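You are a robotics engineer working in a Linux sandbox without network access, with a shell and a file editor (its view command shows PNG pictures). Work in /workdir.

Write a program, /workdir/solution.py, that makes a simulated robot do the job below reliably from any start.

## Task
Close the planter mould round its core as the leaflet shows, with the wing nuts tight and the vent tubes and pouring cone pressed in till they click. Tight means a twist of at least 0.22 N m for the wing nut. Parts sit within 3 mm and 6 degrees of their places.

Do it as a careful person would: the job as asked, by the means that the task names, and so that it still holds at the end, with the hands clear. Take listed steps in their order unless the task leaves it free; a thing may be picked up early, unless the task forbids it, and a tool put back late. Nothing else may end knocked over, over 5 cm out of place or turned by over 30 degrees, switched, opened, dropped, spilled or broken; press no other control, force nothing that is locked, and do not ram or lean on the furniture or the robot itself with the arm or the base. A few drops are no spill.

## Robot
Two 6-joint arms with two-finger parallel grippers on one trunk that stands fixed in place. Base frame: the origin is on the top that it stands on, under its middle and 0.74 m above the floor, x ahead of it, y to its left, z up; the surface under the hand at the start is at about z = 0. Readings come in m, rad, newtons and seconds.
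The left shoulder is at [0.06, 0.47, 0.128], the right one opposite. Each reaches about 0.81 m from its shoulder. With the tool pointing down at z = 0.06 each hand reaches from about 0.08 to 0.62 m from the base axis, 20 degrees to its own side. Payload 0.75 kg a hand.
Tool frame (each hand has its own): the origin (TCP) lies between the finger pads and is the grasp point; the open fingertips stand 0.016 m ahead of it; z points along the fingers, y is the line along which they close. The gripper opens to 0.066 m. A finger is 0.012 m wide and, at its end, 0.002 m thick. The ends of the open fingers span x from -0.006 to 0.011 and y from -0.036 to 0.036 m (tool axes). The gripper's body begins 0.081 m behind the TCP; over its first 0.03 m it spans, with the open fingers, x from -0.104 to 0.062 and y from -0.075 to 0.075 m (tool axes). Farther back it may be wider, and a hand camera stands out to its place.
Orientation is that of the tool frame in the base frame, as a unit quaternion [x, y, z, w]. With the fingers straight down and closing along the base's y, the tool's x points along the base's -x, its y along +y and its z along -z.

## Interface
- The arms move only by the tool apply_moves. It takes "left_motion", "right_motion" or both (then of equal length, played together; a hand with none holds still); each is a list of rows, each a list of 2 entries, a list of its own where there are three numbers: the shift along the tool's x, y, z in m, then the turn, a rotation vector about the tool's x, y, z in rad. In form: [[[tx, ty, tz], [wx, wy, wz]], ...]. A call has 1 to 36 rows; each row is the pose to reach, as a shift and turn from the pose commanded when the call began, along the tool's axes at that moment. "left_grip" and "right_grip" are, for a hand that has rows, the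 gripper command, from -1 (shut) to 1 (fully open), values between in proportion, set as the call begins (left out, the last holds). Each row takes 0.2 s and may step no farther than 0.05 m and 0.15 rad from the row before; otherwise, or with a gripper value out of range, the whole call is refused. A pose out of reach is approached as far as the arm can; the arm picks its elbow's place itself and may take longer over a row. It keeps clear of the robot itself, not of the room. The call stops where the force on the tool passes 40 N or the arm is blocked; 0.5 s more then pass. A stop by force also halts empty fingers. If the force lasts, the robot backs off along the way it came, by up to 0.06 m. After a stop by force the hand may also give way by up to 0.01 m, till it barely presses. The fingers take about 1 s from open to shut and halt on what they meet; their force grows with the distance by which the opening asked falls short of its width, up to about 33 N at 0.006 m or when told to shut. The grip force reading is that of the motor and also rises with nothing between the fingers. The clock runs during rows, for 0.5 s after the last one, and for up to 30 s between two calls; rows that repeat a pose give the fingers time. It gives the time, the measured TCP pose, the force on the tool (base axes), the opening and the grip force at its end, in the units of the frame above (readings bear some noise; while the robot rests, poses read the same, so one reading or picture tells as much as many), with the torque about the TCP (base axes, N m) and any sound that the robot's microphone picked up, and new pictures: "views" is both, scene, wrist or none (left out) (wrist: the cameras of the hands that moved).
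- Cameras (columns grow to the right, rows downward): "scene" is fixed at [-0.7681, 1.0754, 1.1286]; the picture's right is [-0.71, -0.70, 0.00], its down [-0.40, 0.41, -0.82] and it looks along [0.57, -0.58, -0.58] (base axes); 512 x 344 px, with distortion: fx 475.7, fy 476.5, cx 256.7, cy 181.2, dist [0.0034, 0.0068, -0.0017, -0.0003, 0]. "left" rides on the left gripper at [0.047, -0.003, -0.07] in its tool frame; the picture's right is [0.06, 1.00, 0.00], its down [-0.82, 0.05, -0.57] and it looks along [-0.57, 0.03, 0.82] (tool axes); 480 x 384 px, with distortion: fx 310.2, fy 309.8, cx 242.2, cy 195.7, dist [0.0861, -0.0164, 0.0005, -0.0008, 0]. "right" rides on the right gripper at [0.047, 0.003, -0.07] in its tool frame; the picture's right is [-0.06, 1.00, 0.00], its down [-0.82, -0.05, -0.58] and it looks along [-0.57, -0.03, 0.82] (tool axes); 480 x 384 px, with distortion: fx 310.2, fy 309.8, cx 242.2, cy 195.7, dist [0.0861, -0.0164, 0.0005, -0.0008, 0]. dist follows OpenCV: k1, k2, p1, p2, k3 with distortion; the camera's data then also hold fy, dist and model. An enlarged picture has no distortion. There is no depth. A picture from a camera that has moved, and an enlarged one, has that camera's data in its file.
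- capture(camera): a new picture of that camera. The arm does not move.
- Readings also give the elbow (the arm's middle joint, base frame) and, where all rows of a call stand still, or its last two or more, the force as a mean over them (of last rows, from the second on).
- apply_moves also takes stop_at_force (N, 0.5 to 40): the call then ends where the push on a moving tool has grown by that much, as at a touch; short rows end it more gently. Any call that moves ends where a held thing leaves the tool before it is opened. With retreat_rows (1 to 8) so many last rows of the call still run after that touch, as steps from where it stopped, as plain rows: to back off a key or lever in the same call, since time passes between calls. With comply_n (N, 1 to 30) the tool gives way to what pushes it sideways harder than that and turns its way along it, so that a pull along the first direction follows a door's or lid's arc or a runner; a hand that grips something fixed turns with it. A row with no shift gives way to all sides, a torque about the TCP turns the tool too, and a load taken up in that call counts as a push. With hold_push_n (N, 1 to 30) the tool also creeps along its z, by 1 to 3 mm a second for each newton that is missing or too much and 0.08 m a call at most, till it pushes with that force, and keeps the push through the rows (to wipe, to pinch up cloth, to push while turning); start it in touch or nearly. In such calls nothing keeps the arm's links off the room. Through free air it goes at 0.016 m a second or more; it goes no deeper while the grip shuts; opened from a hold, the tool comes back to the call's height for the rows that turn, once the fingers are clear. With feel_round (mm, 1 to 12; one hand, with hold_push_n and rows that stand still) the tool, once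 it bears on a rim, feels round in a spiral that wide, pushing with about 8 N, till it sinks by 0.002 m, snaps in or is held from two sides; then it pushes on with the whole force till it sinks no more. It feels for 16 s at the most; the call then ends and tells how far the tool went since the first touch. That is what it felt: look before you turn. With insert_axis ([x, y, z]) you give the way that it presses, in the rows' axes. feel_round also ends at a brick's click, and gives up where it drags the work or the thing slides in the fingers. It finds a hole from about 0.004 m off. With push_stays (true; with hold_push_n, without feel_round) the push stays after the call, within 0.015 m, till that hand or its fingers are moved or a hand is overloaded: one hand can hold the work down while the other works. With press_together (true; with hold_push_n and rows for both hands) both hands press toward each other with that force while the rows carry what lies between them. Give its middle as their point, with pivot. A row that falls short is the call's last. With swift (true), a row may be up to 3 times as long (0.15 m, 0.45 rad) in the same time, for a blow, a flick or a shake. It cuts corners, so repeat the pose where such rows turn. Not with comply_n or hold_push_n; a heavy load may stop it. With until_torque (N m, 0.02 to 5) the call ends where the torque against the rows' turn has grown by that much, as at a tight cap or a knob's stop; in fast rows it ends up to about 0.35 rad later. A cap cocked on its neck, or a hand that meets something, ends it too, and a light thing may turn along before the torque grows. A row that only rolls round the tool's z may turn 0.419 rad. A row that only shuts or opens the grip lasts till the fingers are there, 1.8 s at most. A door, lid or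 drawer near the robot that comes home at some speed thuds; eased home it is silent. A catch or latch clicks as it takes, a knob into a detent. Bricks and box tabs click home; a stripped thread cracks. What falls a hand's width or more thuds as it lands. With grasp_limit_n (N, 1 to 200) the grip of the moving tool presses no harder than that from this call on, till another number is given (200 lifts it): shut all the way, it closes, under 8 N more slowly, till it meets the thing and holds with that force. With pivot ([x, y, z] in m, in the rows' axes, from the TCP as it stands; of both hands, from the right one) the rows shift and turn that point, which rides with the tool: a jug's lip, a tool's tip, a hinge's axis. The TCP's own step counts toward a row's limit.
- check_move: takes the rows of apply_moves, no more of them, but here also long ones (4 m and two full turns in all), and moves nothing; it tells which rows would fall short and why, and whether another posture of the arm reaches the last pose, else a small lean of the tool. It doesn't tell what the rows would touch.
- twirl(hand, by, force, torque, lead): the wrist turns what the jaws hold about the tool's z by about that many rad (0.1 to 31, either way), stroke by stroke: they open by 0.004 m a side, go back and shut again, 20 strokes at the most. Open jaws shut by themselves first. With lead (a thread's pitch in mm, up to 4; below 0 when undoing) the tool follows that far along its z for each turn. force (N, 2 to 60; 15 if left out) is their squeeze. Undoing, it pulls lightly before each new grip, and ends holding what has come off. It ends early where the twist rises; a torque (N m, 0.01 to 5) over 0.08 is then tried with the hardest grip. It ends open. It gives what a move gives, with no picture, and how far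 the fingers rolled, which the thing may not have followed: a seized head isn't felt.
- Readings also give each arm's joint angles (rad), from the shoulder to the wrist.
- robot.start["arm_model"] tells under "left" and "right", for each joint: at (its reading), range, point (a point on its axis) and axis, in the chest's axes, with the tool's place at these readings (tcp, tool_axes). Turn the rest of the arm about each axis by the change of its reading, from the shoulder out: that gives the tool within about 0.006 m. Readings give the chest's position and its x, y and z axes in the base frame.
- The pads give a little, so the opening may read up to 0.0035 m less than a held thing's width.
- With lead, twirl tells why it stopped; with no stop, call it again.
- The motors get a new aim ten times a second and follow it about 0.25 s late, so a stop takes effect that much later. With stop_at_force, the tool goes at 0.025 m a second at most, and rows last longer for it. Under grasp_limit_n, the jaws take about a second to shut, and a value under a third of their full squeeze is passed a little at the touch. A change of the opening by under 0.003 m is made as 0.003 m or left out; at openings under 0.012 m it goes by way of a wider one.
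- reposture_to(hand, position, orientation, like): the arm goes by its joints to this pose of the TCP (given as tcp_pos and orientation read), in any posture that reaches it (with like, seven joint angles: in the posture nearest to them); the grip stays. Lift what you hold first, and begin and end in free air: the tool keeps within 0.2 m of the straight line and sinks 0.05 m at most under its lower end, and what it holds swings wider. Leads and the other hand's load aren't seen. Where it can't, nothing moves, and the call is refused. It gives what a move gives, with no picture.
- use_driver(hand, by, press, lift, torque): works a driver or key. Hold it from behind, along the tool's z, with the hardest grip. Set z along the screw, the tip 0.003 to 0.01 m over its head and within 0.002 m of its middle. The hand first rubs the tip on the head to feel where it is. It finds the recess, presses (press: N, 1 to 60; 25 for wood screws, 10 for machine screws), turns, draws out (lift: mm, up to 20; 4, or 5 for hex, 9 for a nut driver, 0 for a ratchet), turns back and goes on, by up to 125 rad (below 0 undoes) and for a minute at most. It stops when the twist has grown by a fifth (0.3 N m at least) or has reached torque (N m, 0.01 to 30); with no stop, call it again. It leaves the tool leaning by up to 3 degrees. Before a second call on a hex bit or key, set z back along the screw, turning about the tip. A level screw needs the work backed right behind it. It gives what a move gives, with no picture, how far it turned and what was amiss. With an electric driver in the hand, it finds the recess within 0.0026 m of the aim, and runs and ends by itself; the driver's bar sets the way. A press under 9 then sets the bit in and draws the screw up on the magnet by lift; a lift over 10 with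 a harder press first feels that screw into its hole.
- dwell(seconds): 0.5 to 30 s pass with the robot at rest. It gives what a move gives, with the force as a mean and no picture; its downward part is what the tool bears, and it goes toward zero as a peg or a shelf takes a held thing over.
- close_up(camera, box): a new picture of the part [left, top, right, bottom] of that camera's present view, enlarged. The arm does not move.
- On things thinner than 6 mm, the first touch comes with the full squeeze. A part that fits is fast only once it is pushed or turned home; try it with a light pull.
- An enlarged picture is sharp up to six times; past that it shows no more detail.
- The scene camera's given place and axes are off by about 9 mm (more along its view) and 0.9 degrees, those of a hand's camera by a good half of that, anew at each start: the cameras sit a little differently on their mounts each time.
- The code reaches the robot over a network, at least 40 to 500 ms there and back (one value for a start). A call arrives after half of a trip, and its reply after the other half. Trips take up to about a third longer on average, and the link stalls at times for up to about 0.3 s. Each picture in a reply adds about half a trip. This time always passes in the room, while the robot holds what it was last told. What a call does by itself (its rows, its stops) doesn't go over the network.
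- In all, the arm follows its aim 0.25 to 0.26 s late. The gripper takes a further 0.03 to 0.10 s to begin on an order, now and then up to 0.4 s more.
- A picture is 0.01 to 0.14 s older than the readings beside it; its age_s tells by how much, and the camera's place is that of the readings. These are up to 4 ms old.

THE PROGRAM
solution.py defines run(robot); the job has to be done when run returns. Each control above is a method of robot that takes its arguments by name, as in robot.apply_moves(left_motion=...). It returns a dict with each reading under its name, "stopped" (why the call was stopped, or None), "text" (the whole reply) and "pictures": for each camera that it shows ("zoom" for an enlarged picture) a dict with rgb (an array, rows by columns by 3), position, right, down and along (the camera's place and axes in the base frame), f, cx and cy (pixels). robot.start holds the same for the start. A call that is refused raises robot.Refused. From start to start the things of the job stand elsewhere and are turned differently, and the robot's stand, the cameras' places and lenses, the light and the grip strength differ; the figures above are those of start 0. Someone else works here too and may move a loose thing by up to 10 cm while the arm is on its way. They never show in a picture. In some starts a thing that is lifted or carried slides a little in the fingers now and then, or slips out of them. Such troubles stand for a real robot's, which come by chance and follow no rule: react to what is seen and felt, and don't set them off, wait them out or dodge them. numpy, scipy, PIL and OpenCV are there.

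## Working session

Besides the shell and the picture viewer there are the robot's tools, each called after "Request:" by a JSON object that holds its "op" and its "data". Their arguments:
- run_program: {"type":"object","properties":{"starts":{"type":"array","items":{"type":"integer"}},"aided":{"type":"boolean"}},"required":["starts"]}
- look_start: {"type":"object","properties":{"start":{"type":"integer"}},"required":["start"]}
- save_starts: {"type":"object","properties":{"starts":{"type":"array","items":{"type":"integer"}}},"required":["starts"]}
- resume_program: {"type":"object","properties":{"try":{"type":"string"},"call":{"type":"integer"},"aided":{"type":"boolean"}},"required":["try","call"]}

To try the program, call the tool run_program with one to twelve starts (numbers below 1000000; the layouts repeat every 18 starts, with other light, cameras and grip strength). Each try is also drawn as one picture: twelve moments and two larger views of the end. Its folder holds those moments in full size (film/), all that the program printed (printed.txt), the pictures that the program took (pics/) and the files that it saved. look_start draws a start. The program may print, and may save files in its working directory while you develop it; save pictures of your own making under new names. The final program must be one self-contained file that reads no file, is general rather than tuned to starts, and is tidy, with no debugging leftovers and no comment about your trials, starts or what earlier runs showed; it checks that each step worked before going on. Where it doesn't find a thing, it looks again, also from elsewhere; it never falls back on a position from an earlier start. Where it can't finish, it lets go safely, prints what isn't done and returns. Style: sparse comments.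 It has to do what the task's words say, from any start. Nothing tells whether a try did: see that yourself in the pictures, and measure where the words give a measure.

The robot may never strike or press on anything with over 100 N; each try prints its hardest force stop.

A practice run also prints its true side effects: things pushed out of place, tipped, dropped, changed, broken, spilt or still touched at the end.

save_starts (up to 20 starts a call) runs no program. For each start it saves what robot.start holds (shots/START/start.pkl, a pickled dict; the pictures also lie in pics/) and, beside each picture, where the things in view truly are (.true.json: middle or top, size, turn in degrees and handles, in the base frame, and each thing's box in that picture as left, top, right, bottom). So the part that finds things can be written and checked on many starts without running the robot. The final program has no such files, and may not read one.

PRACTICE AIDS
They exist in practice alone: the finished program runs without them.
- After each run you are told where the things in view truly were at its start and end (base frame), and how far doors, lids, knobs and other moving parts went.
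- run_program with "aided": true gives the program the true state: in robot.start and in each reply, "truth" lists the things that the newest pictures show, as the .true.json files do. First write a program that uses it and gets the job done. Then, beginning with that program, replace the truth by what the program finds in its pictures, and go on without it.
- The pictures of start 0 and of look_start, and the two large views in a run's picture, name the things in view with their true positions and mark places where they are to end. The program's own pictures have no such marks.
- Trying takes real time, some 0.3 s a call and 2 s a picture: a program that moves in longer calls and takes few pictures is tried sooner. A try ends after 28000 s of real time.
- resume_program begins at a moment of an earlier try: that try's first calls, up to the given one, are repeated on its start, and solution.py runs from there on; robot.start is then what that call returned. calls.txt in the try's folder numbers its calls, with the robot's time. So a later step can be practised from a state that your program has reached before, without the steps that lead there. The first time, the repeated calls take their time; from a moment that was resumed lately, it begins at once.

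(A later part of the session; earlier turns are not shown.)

Request:
{"op": "run_program", "data": {"starts": [0,1,2,7], "aided": true}}

```text
start 0: the program ran to its end; ended at 697 s after 309 calls; force stops 0; side effects: none; picture: runs/040_start0/film.png
truly, at the start (base frame, m): mould plate middle [0.176, 0.083, 0.063], turned 97.0 degrees; mould core middle [0.387, 0.102, 0.035], turned -165.0 degrees; mould quarter middle [0.243, 0.255, 0.045], turned -94.0 degrees; flange clip middle [0.27, 0.445, 0.047], turned 102.0 degrees; mould quarter middle [0.389, 0.212, 0.045], turned -67.0 degrees; flange clip middle [0.321, 0.456, 0.047], turned 102.0 degrees; mould quarter middle [0.065, 0.297, 0.045], turned 167.0 degrees; flange clip middle [0.372, 0.467, 0.047], turned 102.0 degrees; mould quarter middle [0.402, 0.336, 0.045], turned -165.0 degrees; flange clip middle [0.423, 0.478, 0.047], turned 102.0 degrees; mould lid middle [0.17, -0.159, 0.015], turned -101.0 degrees; wing nut middle [0.457, -0.282, 0.009], turned -13.0 degrees; vent tube middle [0.209, -0.327, 0.007], turned 79.0 degrees; wing nut middle [0.284, -0.429, 0.009], turned -66.0 degrees; wing nut middle [0.459, -0.168, 0.009], turned -155.0 degrees; wing nut middle [0.095, -0.312, 0.009], turned 49.0 degrees
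truly, at the end (base frame, m): mould plate middle [0.176, 0.083, 0.063], turned 97.0 degrees; mould core middle [0.175, 0.083, 0.058], turned 169.0 degrees; mould quarter middle [0.137, 0.036, 0.063], turned -128.0 degrees; flange clip middle [0.093, 0.073, 0.06], turned -173.0 degrees; mould quarter middle [0.223, 0.045, 0.063], turned -39.0 degrees; flange clip middle [0.219, 0.271, 0.011], turned 163.0 degrees; mould quarter middle [0.213, 0.13, 0.063], turned 52.0 degrees; flange clip middle [0.166, 0.165, 0.06], turned 96.0 degrees; mould quarter middle [0.128, 0.121, 0.063], turned 141.0 degrees; mould lid middle [0.17, -0.159, 0.015], turned -101.0 degrees; wing nut middle [0.457, -0.282, 0.009], turned -13.0 degrees; vent tube middle [0.209, -0.327, 0.007], turned 79.0 degrees; wing nut middle [0.284, -0.429, 0.009], turned -66.0 degrees; vent tube middle [0.409, -0.416, 0.007], turned 123.0 degrees; wing nut middle [0.459, -0.168, 0.009], turned -155.0 degrees; wing nut middle [0.095, -0.312, 0.009], turned 49.0 degrees

start 1: the program ran to its end; ended at 1356 s after 629 calls; force stops 0; side effects: none; picture: runs/040_start1/film.png
truly, at the start (base frame, m): mould plate middle [0.242, 0.02, 0.063], turned 102.0 degrees; mould core middle [0.424, 0.058, 0.035], turned -76.0 degrees; mould quarter middle [0.267, 0.222, 0.045], turned -24.0 degrees; flange clip middle [0.207, 0.401, 0.047], turned 98.0 degrees; mould quarter middle [0.076, 0.243, 0.045], turned -103.0 degrees; flange clip middle [0.259, 0.408, 0.047], turned 98.0 degrees; mould quarter middle [0.433, 0.203, 0.045], turned -92.0 degrees; flange clip middle [0.31, 0.415, 0.047], turned 98.0 degrees; mould quarter middle [0.436, 0.32, 0.045], turned 73.0 degrees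; flange clip middle [0.362, 0.422, 0.047], turned 98.0 degrees; mould lid middle [0.07, -0.258, 0.015], turned 31.0 degrees; wing nut middle [0.552, -0.318, 0.009], turned 46.0 degrees; vent tube middle [0.279, -0.153, 0.007], turned 175.0 degrees; wing nut middle [0.325, -0.542, 0.009], turned -160.0 degrees; vent tube middle [0.289, -0.461, 0.007], turned -107.0 degrees; vent tube middle [0.321, -0.286, 0.007], turned -153.0 degrees
truly, at the end (base frame, m): mould plate middle [0.242, 0.021, 0.063], turned 102.0 degrees; mould core middle [0.242, 0.021, 0.058], turned -87.0 degrees; mould quarter middle [0.293, -0.012, 0.063], turned -32.0 degrees; flange clip middle [0.26, -0.06, 0.06], turned -80.0 degrees; mould quarter middle [0.191, 0.054, 0.063], turned 148.0 degrees; flange clip middle [0.162, 0.003, 0.06], turned -167.0 degrees; mould quarter middle [0.21, -0.03, 0.063], turned -123.0 degrees; flange clip middle [0.225, 0.102, 0.06], turned 102.0 degrees; mould quarter middle [0.275, 0.073, 0.063], turned 58.0 degrees; flange clip middle [0.323, 0.039, 0.06], turned 12.0 degrees; mould lid middle [0.242, 0.02, 0.123], turned 102.0 degrees; wing nut middle [0.191, -0.058, 0.128], turned 24.0 degrees; vent tube middle [0.279, -0.153, 0.007], turned 175.0 degrees; wing nut middle [0.321, -0.03, 0.128], turned -168.0 degrees; vent tube middle [0.289, -0.461, 0.007], turned -107.0 degrees; wing nut middle [0.163, 0.072, 0.128], turned -1.0 degrees

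start 2: the program ran to its end; ended at 228 s after 116 calls; force stops 0; side effects: none; picture: runs/040_start2/film.png
truly, at the start (base frame, m): mould plate middle [0.287, 0.007, 0.063], turned 180.0 degrees; mould core middle [0.461, -0.077, 0.035], turned 121.0 degrees; mould quarter middle [0.381, 0.21, 0.045], turned -9.0 degrees; flange clip middle [0.228, 0.402, 0.047], turned 105.0 degrees; mould quarter middle [0.59, 0.389, 0.045], turned 169.0 degrees; mould quarter middle [0.101, 0.143, 0.045], turned -170.0 degrees; flange clip middle [0.329, 0.429, 0.047], turned 105.0 degrees; mould quarter middle [0.271, 0.214, 0.045], turned 42.0 degrees; flange clip middle [0.379, 0.442, 0.047], turned 105.0 degrees; mould lid middle [0.286, -0.197, 0.015], turned -88.0 degrees; wing nut middle [0.1, -0.267, 0.009], turned 35.0 degrees; vent tube middle [0.494, 0.031, 0.006], turned -87.0 degrees; wing nut middle [0.341, -0.316, 0.009], turned 101.0 degrees; vent tube middle [0.163, -0.224, 0.007], turned 97.0 degrees; vent tube middle [0.211, -0.332, 0.007], turned 133.0 degrees; wing nut middle [0.073, -0.323, 0.009], turned 176.0 degrees
truly, at the end (base frame, m): mould plate middle [0.287, 0.007, 0.063], turned 180.0 degrees; mould core middle [0.287, 0.007, 0.058], turned 147.0 degrees; mould quarter middle [0.382, 0.211, 0.045], turned -7.0 degrees; flange clip middle [0.228, 0.402, 0.047], turned 105.0 degrees; mould quarter middle [0.59, 0.389, 0.045], turned 169.0 degrees; flange clip middle [0.279, 0.415, 0.047], turned 105.0 degrees; mould quarter middle [0.101, 0.143, 0.045], turned -170.0 degrees; flange clip middle [0.329, 0.429, 0.047], turned 105.0 degrees; mould quarter middle [0.297, 0.134, 0.034], turned 90.0 degrees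; flange clip middle [0.379, 0.442, 0.047], turned 105.0 degrees; mould lid middle [0.286, -0.197, 0.015], turned -88.0 degrees; wing nut middle [0.1, -0.267, 0.009], turned 35.0 degrees; vent tube middle [0.494, 0.031, 0.006], turned -87.0 degrees; wing nut middle [0.341, -0.316, 0.009], turned 101.0 degrees; vent tube middle [0.163, -0.224, 0.007], turned 97.0 degrees; wing nut middle [0.338, -0.377, 0.009], turned 58.0 degrees
Could not clear the hands: no clear way for the left arm.

start 7: the program ran to its end; ended at 1481 s after 706 calls; force stops 0; side effects: none; picture: runs/040_start7/film.png
truly, at the start (base frame, m): mould plate middle [0.306, 0.022, 0.063], turned -93.0 degrees; mould core middle [0.475, 0.021, 0.035], turned 66.0 degrees; mould quarter middle [0.265, 0.212, 0.045], turned 163.0 degrees; flange clip middle [0.261, 0.436, 0.047], turned 91.0 degrees; mould quarter middle [0.148, 0.206, 0.045], turned -46.0 degrees; flange clip middle [0.313, 0.437, 0.047], turned 91.0 degrees; mould quarter middle [0.383, 0.224, 0.045], turned 168.0 degrees; flange clip middle [0.365, 0.438, 0.047], turned 91.0 degrees; mould quarter middle [0.541, 0.327, 0.045], turned -71.0 degrees; flange clip middle [0.417, 0.438, 0.047], turned 91.0 degrees; mould lid middle [0.279, -0.194, 0.015], turned -80.0 degrees; wing nut middle [0.14, -0.08, 0.009], turned 119.0 degrees; vent tube middle [0.456, -0.131, 0.007], turned -80.0 degrees; wing nut middle [0.306, -0.392, 0.009], turned 147.0 degrees; vent tube middle [0.364, -0.33, 0.007], turned -149.0 degrees; wing nut middle [0.072, -0.193, 0.009], turned -135.0 degrees
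truly, at the end (base frame, m): mould plate middle [0.306, 0.023, 0.063], turned -93.0 degrees; mould core middle [0.306, 0.022, 0.058], turned 37.0 degrees; mould quarter middle [0.347, -0.022, 0.063], turned -47.0 degrees; flange clip middle [0.303, -0.06, 0.06], turned -92.0 degrees; mould quarter middle [0.351, 0.064, 0.063], turned 43.0 degrees; flange clip middle [0.309, 0.105, 0.06], turned 89.0 degrees; mould quarter middle [0.265, 0.068, 0.063], turned 132.0 degrees; flange clip middle [0.388, 0.019, 0.06], turned -4.0 degrees; mould quarter middle [0.261, -0.019, 0.063], turned -137.0 degrees; flange clip middle [0.223, 0.026, 0.06], turned 177.0 degrees; mould lid middle [0.307, 0.024, 0.123], turned -93.0 degrees; wing nut middle [0.243, 0.092, 0.128], turned 27.0 degrees; vent tube middle [0.456, -0.131, 0.007], turned -80.0 degrees; wing nut middle [0.236, -0.041, 0.128], turned 72.0 degrees; vent tube middle [0.364, -0.33, 0.007], turned -149.0 degrees; wing nut middle [0.369, -0.047, 0.128], turned -176.0 degrees
```

```bash
cd /workdir; for s in 0 1 2 7; do echo "#### $s"; grep -E "==|TROUBLE|GAVE|left \[|calls|Trace|Error" runs/040_start$s/o.txt; done
```

```text
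#### 0
== step 0 core call 67 t=156
  take core left [0.386 0.095 0.035] [ 0. 0. -1.] 0
== step 1 quarter call 85 t=200
  take quarter left [0.393 0.202 0.045] [ 0.07 0.25 -0.97] 0.3
== step 2 quarter call 111 t=246
  take quarter left [0.404 0.334 0.045] [ 0.07 0.25 -0.97] 0.3
== step 3 quarter call 135 t=289
  take quarter left [0.246 0.255 0.045] [-0. 0. -1.] 0.2
== step 4 quarter call 158 t=325
  take quarter left [0.069 0.299 0.045] [-0. 0. -1.] 0.2
== step 5 clip call 178 t=359
  take clip left [0.424 0.475 0.047] [-0. 0. -1.] 0
== step 6 clip call 191 t=396
  take clip left [0.321 0.453 0.047] [-0. 0. -1.] 0
  TROUBLE a clip went missing
  take clip left [0.374 0.464 0.046] [-0. 0. -1.] 0
== step 7 clip call 283 t=641
  take clip left [0.273 0.445 0.042] [ 0.26 -0. -0.97] 0
== step 8 clip call 307 t=690
  TROUBLE no way was found to take a clip
  TROUBLE no way was found to take a clip
  TROUBLE no way was found to take a clip
  TROUBLE no way was found to take a clip
  TROUBLE no way was found to take a clip
  TROUBLE no way was found to take a clip
GAVE UP no way was found to take a clip
left [('clip', 1), ('lid', 1), ('wing nut', 4), ('vent tube', 4), ('pouring cone', 1)]
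calls 309 sim 697 wall 540 in calls 478 cpu 59
#### 1
== step 0 core call 67 t=134
  take core left [0.428 0.063 0.035] [-0. -0. -1.] 0
== step 1 quarter call 86 t=180
  take quarter left [0.434 0.323 0.045] [ 0.07 -0.25 -0.97] 0.3
== step 2 quarter call 106 t=208
  take quarter left [0.431 0.205 0.045] [ 0.07 0.25 -0.97] 0.3
== step 3 quarter call 124 t=232
  take quarter left [0.266 0.224 0.045] [ 0.07 -0.25 -0.97] 0.3
== step 4 quarter call 149 t=270
  take quarter left [0.076 0.244 0.045] [-0. 0. -1.] 0.2
== step 5 clip call 168 t=296
  take clip left [0.36 0.428 0.047] [-0. 0. -1.] 0
  take clip left [0.36 0.426 0.043] [-0. 0. -1.] 0
== step 6 clip call 195 t=347
  take clip left [0.306 0.417 0.047] [-0. 0. -1.] 0
== step 7 clip call 215 t=385
  take clip left [0.258 0.412 0.042] [ 0.26 -0. -0.97] 0
== step 8 clip call 229 t=416
  take clip left [0.206 0.404 0.042] [ 0.5 -0. -0.87] 0.5
== step 9 lid call 266 t=496
  TROUBLE a lid went missing
== step 10 wing nut call 301 t=550
== step 11 wing nut call 353 t=680
  take wing nut left [ 0.46 -0.03 0.009] [-0. -0.87 -0.5 ] 0
  take wing nut left [ 0.45 -0.034 0.01 ] [-0. -0.87 -0.5 ] 0
  take wing nut left [ 0.454 -0.028 0.009] [-0. -0.87 -0.5 ] 0
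  TROUBLE the fingers did not close on a wing nut
  take wing nut left [ 0.453 -0.028 0.01 ] [-0. -0.87 -0.5 ] 0
  take wing nut left [ 0.462 -0.036 0.01 ] [-0. -0.87 -0.5 ] 0
  take wing nut left [ 0.1 -0.21 0.009] [-0. -0.87 -0.5 ] 0
  take wing nut left [ 0.105 -0.212 0.01 ] [-0. -0.87 -0.5 ] 0
  TROUBLE a wing nut could not be picked up
  take wing nut left [ 0.104 -0.212 0.008] [-0. -0.87 -0.5 ] 0
  take wing nut left [ 0.104 -0.212 0.009] [-0. -0.87 -0.5 ] 0
  take wing nut left [ 0.104 -0.212 0.009] [-0. -0.87 -0.5 ] 0
  take wing nut left [ 0.104 -0.212 0.009] [-0. -0.87 -0.5 ] 0
  TROUBLE the fingers did not close on a wing nut
  take wing nut left [ 0.104 -0.213 0.009] [-0. -0.87 -0.5 ] 0
  go left [-1.53 0.8 0.95 0.09 0.88 -0.18] gap 6 2
== step 12 wing nut call 500 t=1062
  take wing nut left [ 0.1 -0.15 0.009] [-0. -0.97 -0.26] 0
  take wing nut left [ 0.096 -0.152 0.01 ] [-0. -0.97 -0.26] 0
  TROUBLE the fingers did not close on a wing nut
  take wing nut left [ 0.094 -0.156 0.01 ] [-0. -0.97 -0.26] 0
== step 13 wing nut call 577 t=1242
  take wing nut left [ 0.463 -0.039 0.009] [-0. -0.87 -0.5 ] 0
  take wing nut left [ 0.463 -0.039 0.009] [-0. -0.87 -0.5 ] 0
  take wing nut left [ 0.463 -0.039 0.009] [-0. -0.87 -0.5 ] 0
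  TROUBLE a wing nut went missing
  take wing nut left [0.288 0.174 0.009] [-0. -0.97 -0.26] 0
  TROUBLE the fingers did not close on a wing nut
  take wing nut left [0.28 0.173 0.009] [-0. -0.97 -0.26] 0
  take wing nut left [0.291 0.159 0.011] [ 0. 0.26 -0.97] 1
  TROUBLE no way was found to take a wing nut
  TROUBLE no way was found to take a wing nut
  TROUBLE no way was found to take a wing nut
  TROUBLE no way was found to take a wing nut
GAVE UP no way was found to take a wing nut
left [('wing nut', 1), ('vent tube', 4), ('pouring cone', 1)]
calls 629 sim 1356 wall 1091 in calls 993 cpu 92
#### 2
== step 0 core call 66 t=124
== step 1 quarter call 83 t=168
  take quarter left [0.273 0.211 0.045] [ 0.07 0.25 -0.97] 0.3
  TROUBLE a quarter went missing
  TROUBLE the left arm was stopped on its way
  TROUBLE the left arm was stopped on its way
  go left [ 1.76 -0.68 1.91 -0. 1.92 2.23] gap -181 2
  TROUBLE no clear way for the left arm
  go left [ 1.76 -0.68 1.91 -0. 1.92 2.23] gap -185 2
  TROUBLE no clear way for the left arm
  go left [ 1.76 -0.68 1.91 -0. 1.92 2.23] gap -190 2
  TROUBLE no clear way for the left arm
GAVE UP no clear way for the left arm
  go left [ 0.25 -0.5 1.9 0. 1.5 0. ] gap -204 2
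left [('quarter', 4), ('clip', 4), ('lid', 1), ('wing nut', 4), ('vent tube', 4), ('pouring cone', 1)]
calls 116 sim 228 wall 168 in calls 132 cpu 34
#### 7
== step 0 core call 66 t=133
  take core left [0.476 0.019 0.034] [ 0.09 -0.24 -0.97] 0.2
== step 1 quarter call 88 t=178
  take quarter left [0.385 0.223 0.045] [ 0.07 0.25 -0.97] 0.3
== step 2 quarter call 110 t=204
  take quarter left [0.266 0.211 0.045] [ 0.22 -0.41 -0.88] 2
== step 3 quarter call 145 t=253
  take quarter left [0.15 0.206 0.045] [-0. -0. -1.] 0.2
  go left [-0.95 0.67 0.61 -0. 1.86 0.15] gap 2 2
== step 4 quarter call 165 t=283
  take quarter left [0.542 0.324 0.045] [ 0.04 0.25 -0.97] 2.5
  TROUBLE a quarter went missing
  take quarter left [0.538 0.308 0.045] [ 0.04 0.25 -0.97] 2.5
== step 5 clip call 200 t=333
  take clip left [0.319 0.44 0.042] [-0. 0. -1.] 0
== step 6 clip call 220 t=384
  take clip left [0.42 0.438 0.047] [-0. 0. -1.] 0
== step 7 clip call 270 t=484
  take clip left [0.37 0.433 0.042] [ 0.5 -0. -0.87] 0.5
== step 8 clip call 289 t=522
  take clip left [0.262 0.435 0.047] [ 0.5 -0. -0.87] 0.5
== step 9 lid call 311 t=565
== step 10 wing nut call 327 t=591
== step 11 wing nut call 378 t=719
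  take wing nut left [ 0.14 -0.079 0.009] [-0. -1. -0.] 0.3
== step 12 wing nut call 437 t=860
== step 13 wing nut call 497 t=1001
  TROUBLE a wing nut went missing
  take wing nut left [0.1 0.15 0.009] [-0. -0.97 -0.26] 0
  TROUBLE the fingers did not close on a wing nut
  take wing nut left [0.098 0.147 0.009] [-0. -0.97 -0.26] 0
  take wing nut left [0.128 0.158 0.012] [ 0. -0. -1.] 0
  TROUBLE a wing nut went missing
  TROUBLE no way was found to take a wing nut
  TROUBLE no way was found to take a wing nut
  TROUBLE no way was found to take a wing nut
GAVE UP no way was found to take a wing nut
left [('wing nut', 1), ('vent tube', 4), ('pouring cone', 1)]
calls 706 sim 1481 wall 1214 in calls 1139 cpu 70
```

View /workdir/runs/040_start1/film.png

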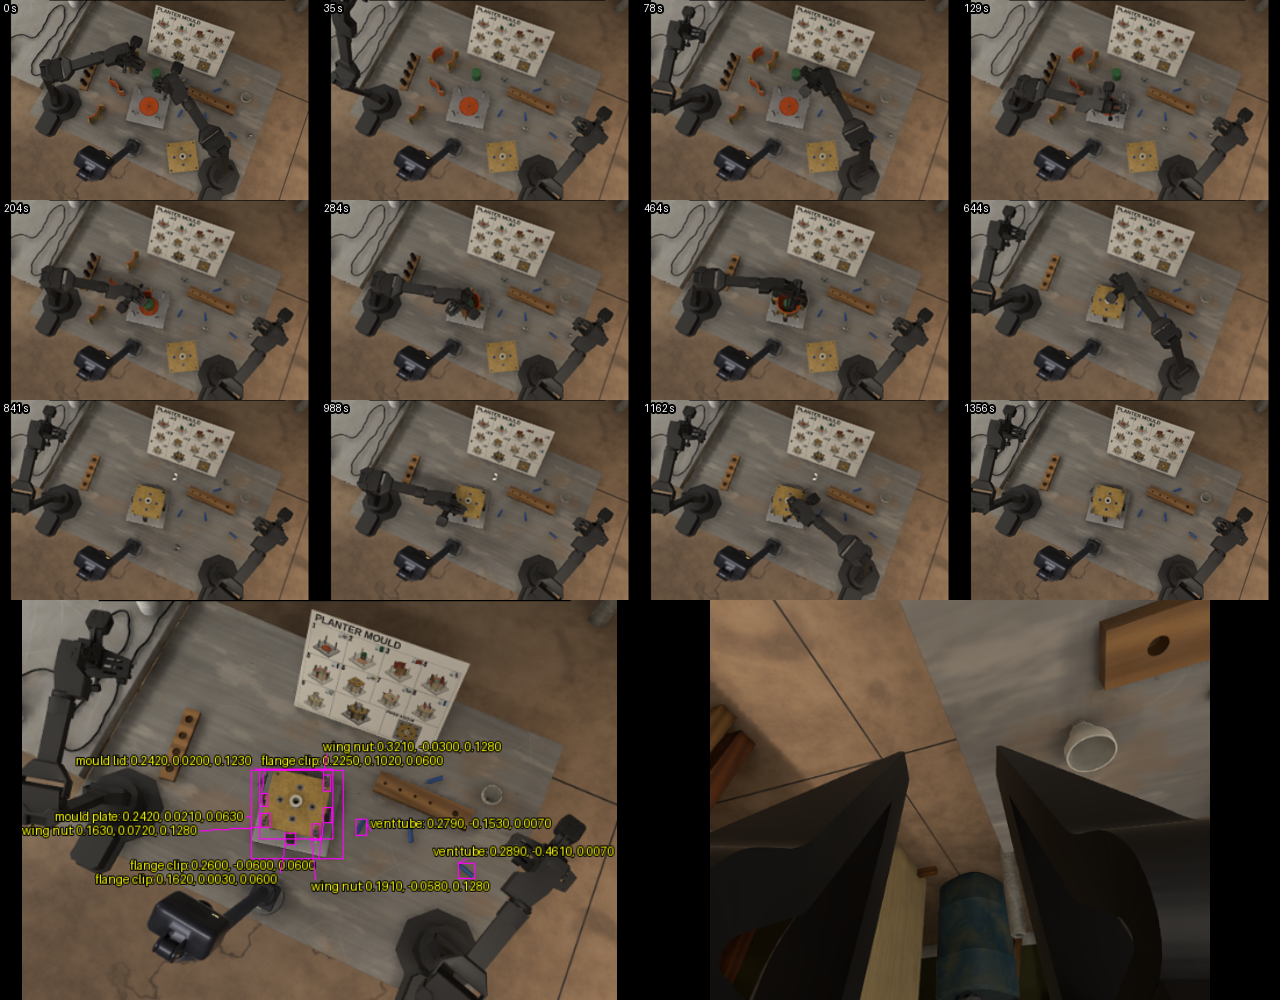

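```bash
cd /workdir; sed -n '/== step 0/,$p' runs/040_start2/o.txt | cut -c1-260
```

```text
== step 0 core call 66 t=124
  plans [np.float64(0.3)] [50]
  take core right [ 0.465 -0.081 0.034] [ 0.09 0.24 -0.97] 0.2
  locate ['0.72/120', '0.69/120', '0.70/120'] [-2.8 0.4 2.5 0. 0. 0.8]
  at [ 0.7 -0.5 -0.5 0.7 -0.2 -0.2]
  gap 0.0529 32.9
  held 0.53/220 [-1.7 0. 0.3 -0.6 0.4 -0.2] 0.51/220 [-1.8 -0.1 0.5 -1.3 0.2 -0.3]
  mould 0.81/244 [-0.2 -1.2 -1.2 0.2 -0.3 -0.2]
  off [-0.4 -0.3 -8.7] [-0.1 0.1 -0.5]
  held 0.51/220 [-1.7 0. 0.3 -0.4 0.5 -0.1] 0.50/220 [-1.8 -0.1 0.3 -0.6 0.5 -0.2]
  mould 0.74/242 [-0.4 -1.1 -0.4 0.2 -0.3 -0.2]
  off [-0. 0. 2.6] [-0. -0.3 -0. ]
  height [ 0.5 -0.3 -2.4] [0.2 2.1 2.5]
  height [0.9 0. 3.8] [0.7 0.4 9.7]
  mould 0.78/288 [-0.7 -1.2 2.1 0.1 -0.1 0. ]
  examine 0.74/220 [ 0.2 0.2 -0.3 0. -0.1 -0.4] 0.74/220 [ 0.8 0.8 -0.3 0.5 -0.6 -0.7]
== step 1 quarter call 83 t=168
  plans [np.float64(0.5), np.float64(0.6), np.float64(0.6), np.float64(1.0)] [14, 19, 22, 10]
  take quarter left [0.273 0.211 0.045] [ 0.07 0.25 -0.97] 0.3
  locate ['0.81/77', '0.79/76', '0.78/77'] [ 1.8 -0.2 0.3 0.1 0.1 -0.3]
  at [ 0. 0.7 0.4 -0.1 -0.3 0.3]
  gap 0.0058 33.0
   [90 apply_moves] stopped in row 6 (left hand): the held thing left the tool; the commanded pose is now the measured one stopped in row 6 (left hand): the held thing left the tool; the commanded pose is now the measured one
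  TROUBLE a quarter went missing
  found quarter 0.16 (0.24,0.12)|0.15 (0.33,0.16)|0.14 (0.26,0.15)|0.12 (0.34,0.11)
   [110 apply_moves]  left hand out of reach, approached as far as the arm can: row 6 (row 6: joint 5 at its end (1 is at the shoulder); short by 0.007 m and 0.07 rad)
  TROUBLE the left arm was stopped on its way
  TROUBLE the left arm was stopped on its way
   [112 apply_moves]  left hand out of reach, approached as far as the arm can: row 2 (row 2: joint 6 at its end (1 is at the shoulder); short by 0.016 m and 0.07 rad)
  go left [ 1.76 -0.68 1.91 -0. 1.92 2.23] gap -181 2
  TROUBLE no clear way for the left arm
  go left [ 1.76 -0.68 1.91 -0. 1.92 2.23] gap -185 2
  TROUBLE no clear way for the left arm
  go left [ 1.76 -0.68 1.91 -0. 1.92 2.23] gap -190 2
  TROUBLE no clear way for the left arm
GAVE UP no clear way for the left arm
  go left [ 0.25 -0.5 1.9 0. 1.5 0. ] gap -204 2
left [('quarter', 4), ('clip', 4), ('lid', 1), ('wing nut', 4), ('vent tube', 4), ('pouring cone', 1)]
calls 116 sim 228 wall 168 in calls 132 cpu 34
```

```bash
cd /workdir; sed -n '/== step 5/,/== step 8/p' runs/040_start0/o.txt | cut -c1-220
```

```text
== step 5 clip call 178 t=359
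  plans [np.float64(0.2), np.float64(0.3), np.float64(0.3), np.float64(1.1)] [16, 18, 19, 17]
  take clip left [0.424 0.475 0.047] [-0. 0. -1.] 0
  locate ['0.66/92', '0.60/99', '0.63/97'] [ 1.9 -1.7 -4.9 0. 0. 6.2]
  at [ 0.4 -0.4 -1.7 -0.2 -0.4 -0.4]
  gap 0.0205 33.1
  held 0.65/216 [-0.2 0. -3.4 -1. 0.5 0.5] 0.73/217 [ 0.7 -0.2 -4.9 -1.1 0.2 0.7]
  mould 0.60/254 [-0.3 0. 0.6 0. 0.3 0. ]
  off [ -0.5 -0.2 -15.1] [1. 1.2 0.5]
  held 0.63/208 [-0.3 0. -3.2 -0.9 0.6 0.5] 0.71/213 [ 0.8 -0.1 -5. -1.2 0.2 0.8]
  mould 0.62/257 [-0.4 -0.4 0.6 0. 0.3 0. ]
  off [-0.1 0.1 0.1] [0.2 0. 0.2]
  height [ -0.5 1.5 -50.4] [-0.4 -1.3 2.5]
  mould 0.51/243 [-0.6 -0.2 0.1 0. 0.3 0.3]
  examine 0.55/149 [ 0.1 -0.8 -1.2 -0.2 -0.4 0.1] 0.55/144 [ 0. -1. -2. -0.3 -0.5 0.3]
== step 6 clip call 191 t=396
  plans [np.float64(0.3), np.float64(0.3), np.float64(1.3)] [18, 19, 17]
  take clip left [0.321 0.453 0.047] [-0. 0. -1.] 0
  locate ['0.62/88', '0.55/93', '0.60/92'] [ 3.3 -1. -4.8 0.1 -0.1 -11.8]
  at [-0.3 -0.1 0.5 0.5 -0.2 -0.1]
  gap 0.0205 33.4
  held 0.71/206 [-0.6 0.3 -1.4 -0.1 0.3 -0.2] 0.72/210 [-0.2 0.3 -2.1 -0.1 0.1 -0.4]
  mould 0.64/253 [ 0.7 -0.3 -0.2 -0.1 0.2 0. ]
  off [ -0.4 -1. -13. ] [-0.5 0.2 -0.2]
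  held 0.73/202 [-0.6 0.3 -1.4 -0.1 0.3 -0.1] 0.73/203 [-0.4 0.2 -1.8 -0.1 0.2 -0.2]
  mould 0.67/257 [ 0.6 -0.7 -0.1 -0.1 0.2 0. ]
  off [ 1.2 -1.2 1.4] [-0.1 -0.2 0.6]
   [210 apply_moves] stopped in row 2 (left hand): it sank and bears again, or is held from two sides; the commanded pose is now the measured one the left tool went since the first touch: [0.0053, -0.0005, -0.025] | stop
  height [ 7. -4.6 -0.2] [ 0.6 -0.4 1.4]
  mould 0.50/234 [ 0.4 -0.4 -0.4 -0.3 0.2 0. ]
  examine 0.01/172 [ 0.1 -0.3 -0.3 0.4 -0.4 -1.2] 0.03/178 [-5.3 -0.8 6.8 2.3 6.2 -2.7]
  TROUBLE a clip went missing
  found clip 0.35 (0.06,0.02)|0.29 (0.06,0.04)|0.24 (0.05,0.04)
  found clip 0.09 (0.43,0.49)
  found clip 0.37 (0.01,0.07)|0.32 (0.01,0.09)|0.31 (0.01,0.06)|0.26 (-0.04,0.14)
  found clip 0.37 (0.01,0.07)|0.32 (0.01,0.09)|0.31 (0.01,0.06)|0.26 (-0.04,0.14)
  found clip 0.37 (0.01,0.07)|0.28 (-0.00,0.05)|0.26 (-0.04,0.14)|0.21 (0.01,0.09)
  plans [np.float64(0.2), np.float64(0.3), inf] [19, 18, 0]
  take clip left [0.374 0.464 0.046] [-0. 0. -1.] 0
  locate ['0.67/85', '0.64/91', '0.66/90'] [ 0.6 -0.4 -0.6 0. 0. -0.3]
  at [ 1.1 -0.6 0.7 -0.1 0.1 0.2]
  gap 0.0205 33.2
  held 0.73/201 [-0.6 0.2 -1.3 -0.4 0.3 0. ] 0.73/205 [-0.3 0.2 -1.8 -0.4 0.2 0. ]
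  mould 0.66/258 [ 0.4 0. -0.1 -0.1 0.1 0. ]
  off [ -1. -1.5 -11.4] [-0.6 0.5 0.2]
  held 0.75/198 [-0.6 0.2 -1.4 -0.4 0.3 -0.1] 0.75/208 [-0.2 0.1 -2. -0.5 0.1 0.1]
  mould 0.67/262 [ 0.3 -0.2 0. -0.1 0.2 0. ]
  off [-0.4 -0.6 0.1] [ 0.3 0.1 -0.1]
  height [ -0.1 1.3 -45. ] [-0.1 -0.9 2.8]
  mould 0.58/240 [-0.1 -0.3 -0.5 -0.1 0.3 0. ]
  examine 0.54/151 [-0.4 -0.2 -1.3 0.2 -0.2 -0.7] 0.55/142 [-1.3 -0.3 -1.6 0.2 0.4 -0.5]
== step 7 clip call 283 t=641
  plans [np.float64(0.4), inf] [18, 0]
  take clip left [0.273 0.445 0.042] [ 0.26 -0. -0.97] 0
  locate ['0.61/94', '0.62/85', '0.62/85'] [ -1.4 -2.3 4.2 0.1 -0.1 -12.3]
  at [ 0.5 0.7 0.5 -0.2 0. 0.2]
  gap 0.0205 32.7
  held 0.61/204 [-0.7 0.3 -0.1 0.5 0.1 0.6] 0.60/205 [-0.8 0.3 0. 0.4 0.1 1.1]
  mould 0.55/229 [ 1.3 0.4 0.1 -0.1 0.1 0. ]
  off [-1. 1. -9.5] [ 0.4 -0. 0.8]
  held 0.61/208 [-0.6 0.3 -0.2 0.5 0. 0.5] 0.60/211 [-0.6 0.3 -0.2 0.5 0. 0.7]
  mould 0.52/226 [1. 0.6 0. 0. 0.1 0. ]
  off [ 2.6 -0.3 -0.6] [-0.4 -0.4 0.1]
  height [ -1. 1.3 -42.8] [ 0. -0.5 2.2]
  mould 0.57/190 [ 0.3 0.3 -0.5 -0.1 0. -0.1]
  examine 0.59/151 [ 1.2 0.4 -0.3 -0.1 -0.3 0.6] 0.60/135 [-4.1 3.1 0. 1.7 3.3 0.6]
== step 8 clip call 307 t=690
```

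```bash
cd /workdir; sed -n '84,95p' runs/040_start2/calls.txt | cut -c1-250; ls runs/040_start2/film runs/040_start2/pics | head -60; cat dev/mont.py
```

```text
84 172.3 s apply_moves
85 175.5 s apply_moves
86 175.5 s close_up
87 177.6 s apply_moves
88 178.9 s apply_moves
89 180.0 s apply_moves
90 182.4 s apply_moves
91 183.5 s reposture_to
92 185.1 s apply_moves
93 185.1 s close_up
94 187.2 s apply_moves
95 187.2 s close_up
runs/040_start2/film:
00_0s.png
01_8s.png
02_26s.png
03_39s.png
04_64s.png
05_80s.png
06_97s.png
07_115s.png
08_153s.png
09_172s.png
10_207s.png
11_228s.png

runs/040_start2/pics:
000_left.json
000_left.png
000_right.json
000_right.png
000_scene.json
000_scene.png
006_scene.json
006_scene.png
008_right.json
008_right.png
009_zoom.json
009_zoom.png
012_zoom.json
012_zoom.png
014_zoom.json
014_zoom.png
018_left.json
018_left.png
019_zoom.json
019_zoom.png
022_zoom.json
022_zoom.png
024_zoom.json
024_zoom.png
026_zoom.json
026_zoom.png
029_zoom.json
029_zoom.png
031_zoom.json
031_zoom.png
034_zoom.json
034_zoom.png
036_zoom.json
036_zoom.png
039_zoom.json
039_zoom.png
043_zoom.json
043_zoom.png
045_zoom.json
045_zoom.png
048_zoom.json
048_zoom.png
050_zoom.json
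050_zoom.png
053_zoom.json
import sys,cv2,glob,numpy as np
# mont.py out cols width gain files...
out,cols,w,gain=sys.argv[1],int(sys.argv[2]),int(sys.argv[3]),float(sys.argv[4])
fs=sys.argv[5:]
ims=[]
for f in fs:
    im=cv2.imread(f); h=int(im.shape[0]*w/im.shape[1])
    im=cv2.resize(im,(w,h),interpolation=cv2.INTER_CUBIC if w>im.shape[1] else cv2.INTER_AREA)
    im=(255*(im/255.)**(1/gain)).astype(np.uint8)
    cv2.putText(im,f.split('/')[-1][:-4],(3,14),0,.5,(0,255,255),1)
    ims.append(im)
H=max(i.shape[0] for i in ims)
ims=[np.pad(i,((0,H-i.shape[0]),(0,0),(0,0))) for i in ims]
while len(ims)%cols: ims.append(np.zeros_like(ims[0]))
cv2.imwrite(out,np.vstack([np.hstack(ims[i:i+cols]) for i in range(0,len(ims),cols)]))
```

```bash
cd /workdir; sed -n '/== step 9/,/== step 12/p' runs/040_start1/o.txt | grep -v stroke | cut -c1-200 | head -150
```

```text
== step 9 lid call 266 t=496
  plans [np.float64(0.4)] [66]
  take lid right [ 0.073 -0.257 0.015] [-0.09 -0.24 -0.97] 0.2
  locate ['0.12/120', '0.02/120', '0.04/120'] [24.8 -9.9 -0.2 0. -0.1 0.2]
  TROUBLE a lid went missing
  found lid 0.60 (0.14,-0.25)
  plans [np.float64(0.4)] [76]
  take lid right [ 0.142 -0.253 0.015] [-0.09 -0.24 -0.97] 0.2
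  locate ['0.74/120', '0.74/120', '0.73/120'] [-0.7 0.6 -0.4 -0.1 -0.1 -0.2]
  at [ 0.9 -0.1 0.7 0.3 -0.4 0.2]
  gap 0.0305 28.7
  held 0.55/220 [-0.2 -0.2 0.2 -0.2 0.3 0.5] 0.56/220 [-0.2 -0.3 0.2 -0.2 0.3 0.5]
  mould 0.00/0 [0. 0. 0. 0. 0. 0.]
  off [ 3.8 -0.1 -8.7] [0.3 0.1 0.3]
  held 0.57/220 [-0.2 -0.2 0.3 -0.1 0.3 0.5] 0.54/220 [-0.2 -0.2 0.2 -0.2 0.2 0.5]
  mould 0.00/0 [0. 0. 0. 0. 0. 0.]
  off [0. 1.5 1.5] [ 0.1 -0.7 0. ]
  height [-1.2 -0. 3.7] [ 2.9 13.2 -0.2]
  height [-1.9 0. 3. ] [0.1 5.1 7.9]
  mould 0.54/60 [-1.1 -0.6 0.3 -0.1 -0.1 0.3]
  examine 0.64/220 [-0.4 0.8 -0.3 -0.2 0.1 -0.6] 0.63/220 [-0.4 0.9 -0.4 -0.2 0.1 -0.5]
== step 10 wing nut call 301 t=550
  plans [np.float64(0.6), np.float64(1.4), np.float64(2.7), inf] [45, 44, 27, 12]
  take wing nut right [ 0.333 -0.536 0.009] [-0. -0.97 -0.26] 0
  locate ['0.67/120', '0.44/120', '0.64/120'] [ -1.9 -5. 0. 0.1 0. -12.1]
  at [-0.6 -0.2 -0.9 -0.1 -0.2 0.1]
  gap 0.0389 29.6
  held 0.63/220 [ 1.3 -0.1 -2.3 0.1 0.6 -1. ] 0.66/220 [ 2. -0.2 -3.6 -0.5 0.9 -1.4]
  mould 0.51/286 [-0.7 -0.3 0. 0.1 -0.2 0. ]
  off [ -2. -0.1 -12.9] [-0.9 0.7 -0.3]
  held 0.64/220 [ 1.3 -0.2 -2.3 -0.1 0.7 -1. ] 0.66/220 [ 2. -0.2 -3.7 -0.7 1. -1.5]
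  mould 0.49/292 [ 0. -0.4 0.2 0.1 -0.3 -0.1]
  off [ 0.2 -0.1 2.2] [-0.2 -0.1 0.2]
  height [0.4 0.8 3.1] [-6.8 -5.3 3.5]
  mould 0.64/99 [-0.2 0.7 0.6 0.2 -0.3 0. ]
  examine 0.62/218 [-0.4 -0.3 9.7 0.6 0.5 -0.1] 0.60/213 [-0.3 -0.4 8.5 0.8 -2.8 0.1]
   [349 apply_moves] stopped in row 13 (right hand): the torque grew by the amount asked; the commanded pose is now the measured one stopped in row 13 (right hand): the torque grew by the amount asked
  twist 0.09 1.7148765931225394 [-4.7 -7.3 -3.7]
  twist 0.84 1.7816935879490468 [-0.8 -3.5 -1.6]
  mould 0.70/28 [-0.3 -1. 0. 0. 0. -0.1]
  examine 0.58/220 [ -0.3 -0.2 1.4 0.9 -1.7 145.4] 0.60/220 [ -0.2 -0.5 2.1 -0.2 -1.4 145. ]
== step 11 wing nut call 353 t=680
  plans [inf, inf, inf] [27, 44, 12]
  relay (np.float64(0.7), 'right', array([ 465.7,  -39.9,    9.2,   29.6, -110.4, -110.4]))
  take wing nut right [ 0.474 -0.093 0.009] [-0.24 -0.97 0.09] inf
  locate ['0.45/120', '0.69/120', '0.69/119'] [-0.4 0.5 -0.4 0. 0. -1.2]
  at [ 0.6 -0.4 1.2 0.1 -0.1 0.3]
  gap 0.0132 29.1
  plans [np.float64(0.5), inf, inf] [8, 44, 12]
  take wing nut left [ 0.46 -0.03 0.009] [-0. -0.87 -0.5 ] 0
  locate ['0.47/120', '0.29/120', '0.36/120'] [ -9.3 -4.6 0.5 0. 0. -27.6]
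  plans [np.float64(0.5), inf, inf] [11, 44, 12]
  take wing nut left [ 0.45 -0.034 0.01 ] [-0. -0.87 -0.5 ] 0
  locate ['0.47/120', '0.45/120', '0.43/120'] [ 3.8 6.5 -1. 0. 0.1 19.8]
  plans [np.float64(0.5), inf, inf] [12, 44, 12]
  take wing nut left [ 0.454 -0.028 0.009] [-0. -0.87 -0.5 ] 0
  locate ['0.44/119', '0.47/120', '0.42/120'] [-0.9 -0.8 0.3 0. 0. 6.3]
  at [ 0.4 0.4 1.1 0.6 -0.4 0. ]
  gap 0.0 20.1
  TROUBLE the fingers did not close on a wing nut
  plans [np.float64(0.6), inf, inf] [9, 44, 12]
  take wing nut left [ 0.453 -0.028 0.01 ] [-0. -0.87 -0.5 ] 0
  locate ['0.46/99', '0.23/120', '0.47/112'] [ 8.9 -8.2 0. 0. 0. -30.3]
  plans [np.float64(0.8), inf, inf] [11, 44, 12]
  take wing nut left [ 0.462 -0.036 0.01 ] [-0. -0.87 -0.5 ] 0
  locate ['0.46/120', '0.45/120', '0.45/120'] [ 2.2 -4.1 -0.5 0.1 0. -19.2]
  plans [inf, inf, inf] [44, 12, 2]
  relay (np.float64(1.0), 'right', array([ 100. , -221.4,    9.2,    0. ,  127.3,  127.3]))
  take wing nut right [ 0.259 -0.307 0.009] [ 0. -1. -0.] inf
  locate ['0.74/120', '0.74/120', '0.73/120'] [ 0.5 -1.9 -0.8 0. 0. -1.4]
  at [-0.1 -0.4 1.9 -0.4 -0.4 0.1]
  gap 0.0144 29.0
  plans [np.float64(1.0), inf, inf] [49, 12, 2]
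  take wing nut left [ 0.1 -0.21 0.009] [-0. -0.87 -0.5 ] 0
  locate ['0.46/120', '0.44/120', '0.45/120'] [ 5.9 -4.2 0. 0. 0. 37.5]
  plans [inf, inf, inf] [38, 12, 2]
  relay (np.float64(1.0), 'right', array([ 100. , -221.4,    9.2,    0. ,  127.3,  127.3]))
  take wing nut right [ 0.106 -0.214 0.009] [ 0. -1. 0.] 8
  locate ['0.67/120', '0.41/114', '0.67/120'] [ -1.4 2.2 0.4 0. 0. -35.9]
  plans [np.float64(1.0), inf, inf] [48, 12, 2]
  take wing nut left [ 0.105 -0.212 0.01 ] [-0. -0.87 -0.5 ] 0
  locate ['0.47/120', '0.30/111', '0.43/120', '0.50/120'] [ 2.2 -1.5 0.5 0. 0. 22.1]
  plans [np.float64(6.5), inf, inf] [43, 12, 2]
  relay (np.float64(1.0), 'right', array([ 100. , -221.4,    9.2,    0. ,  127.3,  127.3]))
  take wing nut right [ 0.107 -0.213 0.01 ] [ 0. -1. 0.] 8
  locate ['0.67/115', '0.59/118', '0.67/115'] [ -2.4 1.1 -1.5 0. -0.1 -21.6]
  TROUBLE a wing nut could not be picked up
  plans [np.float64(1.2), inf, inf] [49, 12, 2]
  take wing nut left [ 0.104 -0.212 0.008] [-0. -0.87 -0.5 ] 0
  locate ['0.47/120', '0.46/120', '0.44/120'] [ 1.8 -2. 0.3 -0.1 0. 30. ]
  plans [inf, inf, inf] [40, 12, 2]
  relay (np.float64(1.0), 'right', array([ 100. , -221.4,    9.2,    0. ,  127.3,  127.3]))
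  take wing nut right [ 0.106 -0.214 0.009] [ 0. -1. 0.] 8
  locate ['0.70/116', '0.40/117', '0.69/119'] [ -1.8 2.4 0.2 0. 0. -30.4]
  plans [np.float64(1.1), inf, inf] [49, 12, 2]
  take wing nut left [ 0.104 -0.212 0.009] [-0. -0.87 -0.5 ] 0
  locate ['0.50/120', '0.40/70', '0.40/120', '0.48/120'] [ 2.3 -2.5 0.5 0. 0. 30.3]
  plans [inf, inf, inf] [39, 12, 2]
  relay (np.float64(1.0), 'right', array([ 100. , -221.4,    9.2,    0. ,  127.3,  127.3]))
  take wing nut right [ 0.106 -0.214 0.009] [ 0. -1. 0.] 8
  locate ['0.68/120', '0.41/113', '0.68/120'] [ -2.2 2.4 0. 0. 0. -29.8]
  plans [np.float64(1.1), inf, inf] [49, 12, 2]
  take wing nut left [ 0.104 -0.212 0.009] [-0. -0.87 -0.5 ] 0
  locate ['0.49/120', '0.42/68', '0.47/120', '0.44/120'] [ 1.7 -2.4 -0.4 0. -0.1 32.5]
  plans [inf, inf, inf] [38, 12, 2]
  relay (np.float64(1.0), 'right', array([ 100. , -221.4,    9.2,    0. ,  127.3,  127.3]))
  take wing nut right [ 0.106 -0.215 0.009] [ 0. -1. 0.] 8
  locate ['0.67/120', '0.39/115', '0.67/119'] [ -1.7 3.1 0.2 0. 0. -31.9]
  plans [np.float64(1.1), inf, inf] [48, 12, 2]
  take wing nut left [ 0.104 -0.212 0.009] [-0. -0.87 -0.5 ] 0
  locate ['0.46/120', '0.47/119', '0.43/120'] [ 0. -1. 0.2 0. 0. 8.6]
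  at [-1.6 3.9 -1.4 0.8 -0.9 -0.1]
  gap 0.0 23.1
  TROUBLE the fingers did not close on a wing nut
  plans [np.float64(2.0), inf, inf] [47, 12, 2]
  take wing nut left [ 0.104 -0.213 0.009] [-0. -0.87 -0.5 ] 0
  go left [-1.53 0.8 0.95 0.09 0.88 -0.18] gap 6 2
  locate ['0.41/106', '0.17/120', '0.26/111'] [ 1.1 -23.1 -0.2 -0.1 0.1 -67.8]
  plans [np.float64(8.9), inf, inf] [37, 12, 2]
  relay (np.float64(1.2), 'right', array([ 100. , -221.4,    9.2,    0. ,  127.3,  127.3]))
  take wing nut right [ 0.105 -0.237 0.009] [-0.24 -0.97 -0.09] inf
  locate ['0.71/120', '0.23/107', '0.29/116'] [ -5.4 4.9 3. -37.8 -94.8 -82.9]
  plans [np.float64(0.5), inf, inf] [7, 12, 2]
  take wing nut right [ 0.1 -0.232 0.012] [-0. 0.26 -0.97] 0.2
  locate ['0.69/120', '0.67/120', '0.68/120'] [ 0.1 0.7 -0.4 0. -0.2 -179.6]
  at [ 0.2 1.4 0.8 -0.2 0. -0.2]
  gap 0.0389 28.8
  held 0.61/220 [-0.7 -0.1 -1.2 0.2 -0.6 0.5] 0.64/220 [-0.1 0.2 -2.1 1.2 -0.9 1.2]
  mould 0.62/70 [ 0.1 0.2 0.1 0.1 -0.2 0. ]
  off [ 1.8 1.3 -9.9] [ 1. -0.4 0.3]
  held 0.59/220 [-0.6 -0.1 -1.3 0.3 -0.6 0.5] 0.62/220 [ 0. 0.3 -2.2 1.5 -0.9 1.4]
  mould 0.65/64 [-0.1 -0.1 -0.1 0.1 -0.1 -0.1]
  off [-1.5 0.8 0.1] [ 0.3 0.1 -0.1]
  height [0.6 0.2 4.6] [ 5.6 17.6 3.1]
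  mould 0.68/154 [ 0.4 -0.5 0.8 0.4 0.1 0.1]
  examine 0.62/220 [ 0.4 0.4 7.8 -0.1 1.3 -1. ] 0.63/220 [ 0.5 0.5 8.1 -0.1 0.7 -0.7]
   [494 apply_moves] stopped in row 9 (left hand): the torque grew by the amount asked; the commanded pose is now the measured one stopped in row 9 (left hand): the torque grew by the amount asked; th
  twist -0.09 -0.5665576600598535 [-0.3 0.5 -1.6]
  twist 0.12 -0.4927212630473237 [ 0. -3.8 0.5]
  twist 0.14 -0.39394863328531393 [ 0.2 1. -1.5]
  twist 0.73 -0.3112803284704662 [-2.7 2.3 -4.7]
  mould 0.70/172 [ 0.3 -0.1 0.9 0.3 0.2 0. ]
  examine 0.63/220 [ 0.6 0. 0.2 -1.5 -0.8 -47.9] 0.63/220 [ 0.7 0. 0.5 -1.6 -1. -48. ]
== step 12 wing nut call 500 t=1062
```

```bash
cd /workdir; ls runs/040_start1/d_*_l.jpg | tr '\n' ' '; cd runs/040_start1; python ../../dev/mont.py ../../tmp/m.png 3 480 1.3 $(ls d_*_l.jpg | sed -n '13,24p')
```

```text
runs/040_start1/d_0071_l.jpg runs/040_start1/d_0088_l.jpg runs/040_start1/d_0108_l.jpg runs/040_start1/d_0128_l.jpg runs/040_start1/d_0151_l.jpg runs/040_start1/d_0171_l.jpg runs/040_start1/d_0174_l.jpg runs/040_start1/d_0198_l.jpg runs/040_start1/d_0218_l.jpg runs/040_start1/d_0232_l.jpg runs/040_start1/d_0270_l.jpg runs/040_start1/d_0278_l.jpg runs/040_start1/d_0304_l.jpg runs/040_start1/d_0356_l.jpg runs/040_start1/d_0367_l.jpg runs/040_start1/d_0369_l.jpg runs/040_start1/d_0371_l.jpg runs/040_start1/d_0378_l.jpg runs/040_start1/d_0380_l.jpg runs/040_start1/d_0383_l.jpg runs/040_start1/d_0397_l.jpg runs/040_start1/d_0400_l.jpg runs/040_start1/d_0403_l.jpg runs/040_start1/d_0406_l.jpg runs/040_start1/d_0409_l.jpg runs/040_start1/d_0412_l.jpg runs/040_start1/d_0415_l.jpg runs/040_start1/d_0418_l.jpg runs/040_start1/d_0421_l.jpg runs/040_start1/d_0424_l.jpg runs/040_start1/d_0427_l.jpg runs/040_start1/d_0436_l.jpg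 runs/040_start1/d_0439_l.jpg runs/040_start1/d_0441_l.jpg runs/040_start1/d_0504_l.jpg runs/040_start1/d_0518_l.jpg runs/040_start1/d_0520_l.jpg runs/040_start1/d_0527_l.jpg runs/040_start1/d_0530_l.jpg runs/040_start1/d_0580_l.jpg runs/040_start1/d_0583_l.jpg runs/040_start1/d_0586_l.jpg runs/040_start1/d_0589_l.jpg runs/040_start1/d_0592_l.jpg runs/040_start1/d_0595_l.jpg runs/040_start1/d_0619_l.jpg runs/040_start1/d_0626_l.jpg runs/040_start1/d_0628_l.jpg 
```

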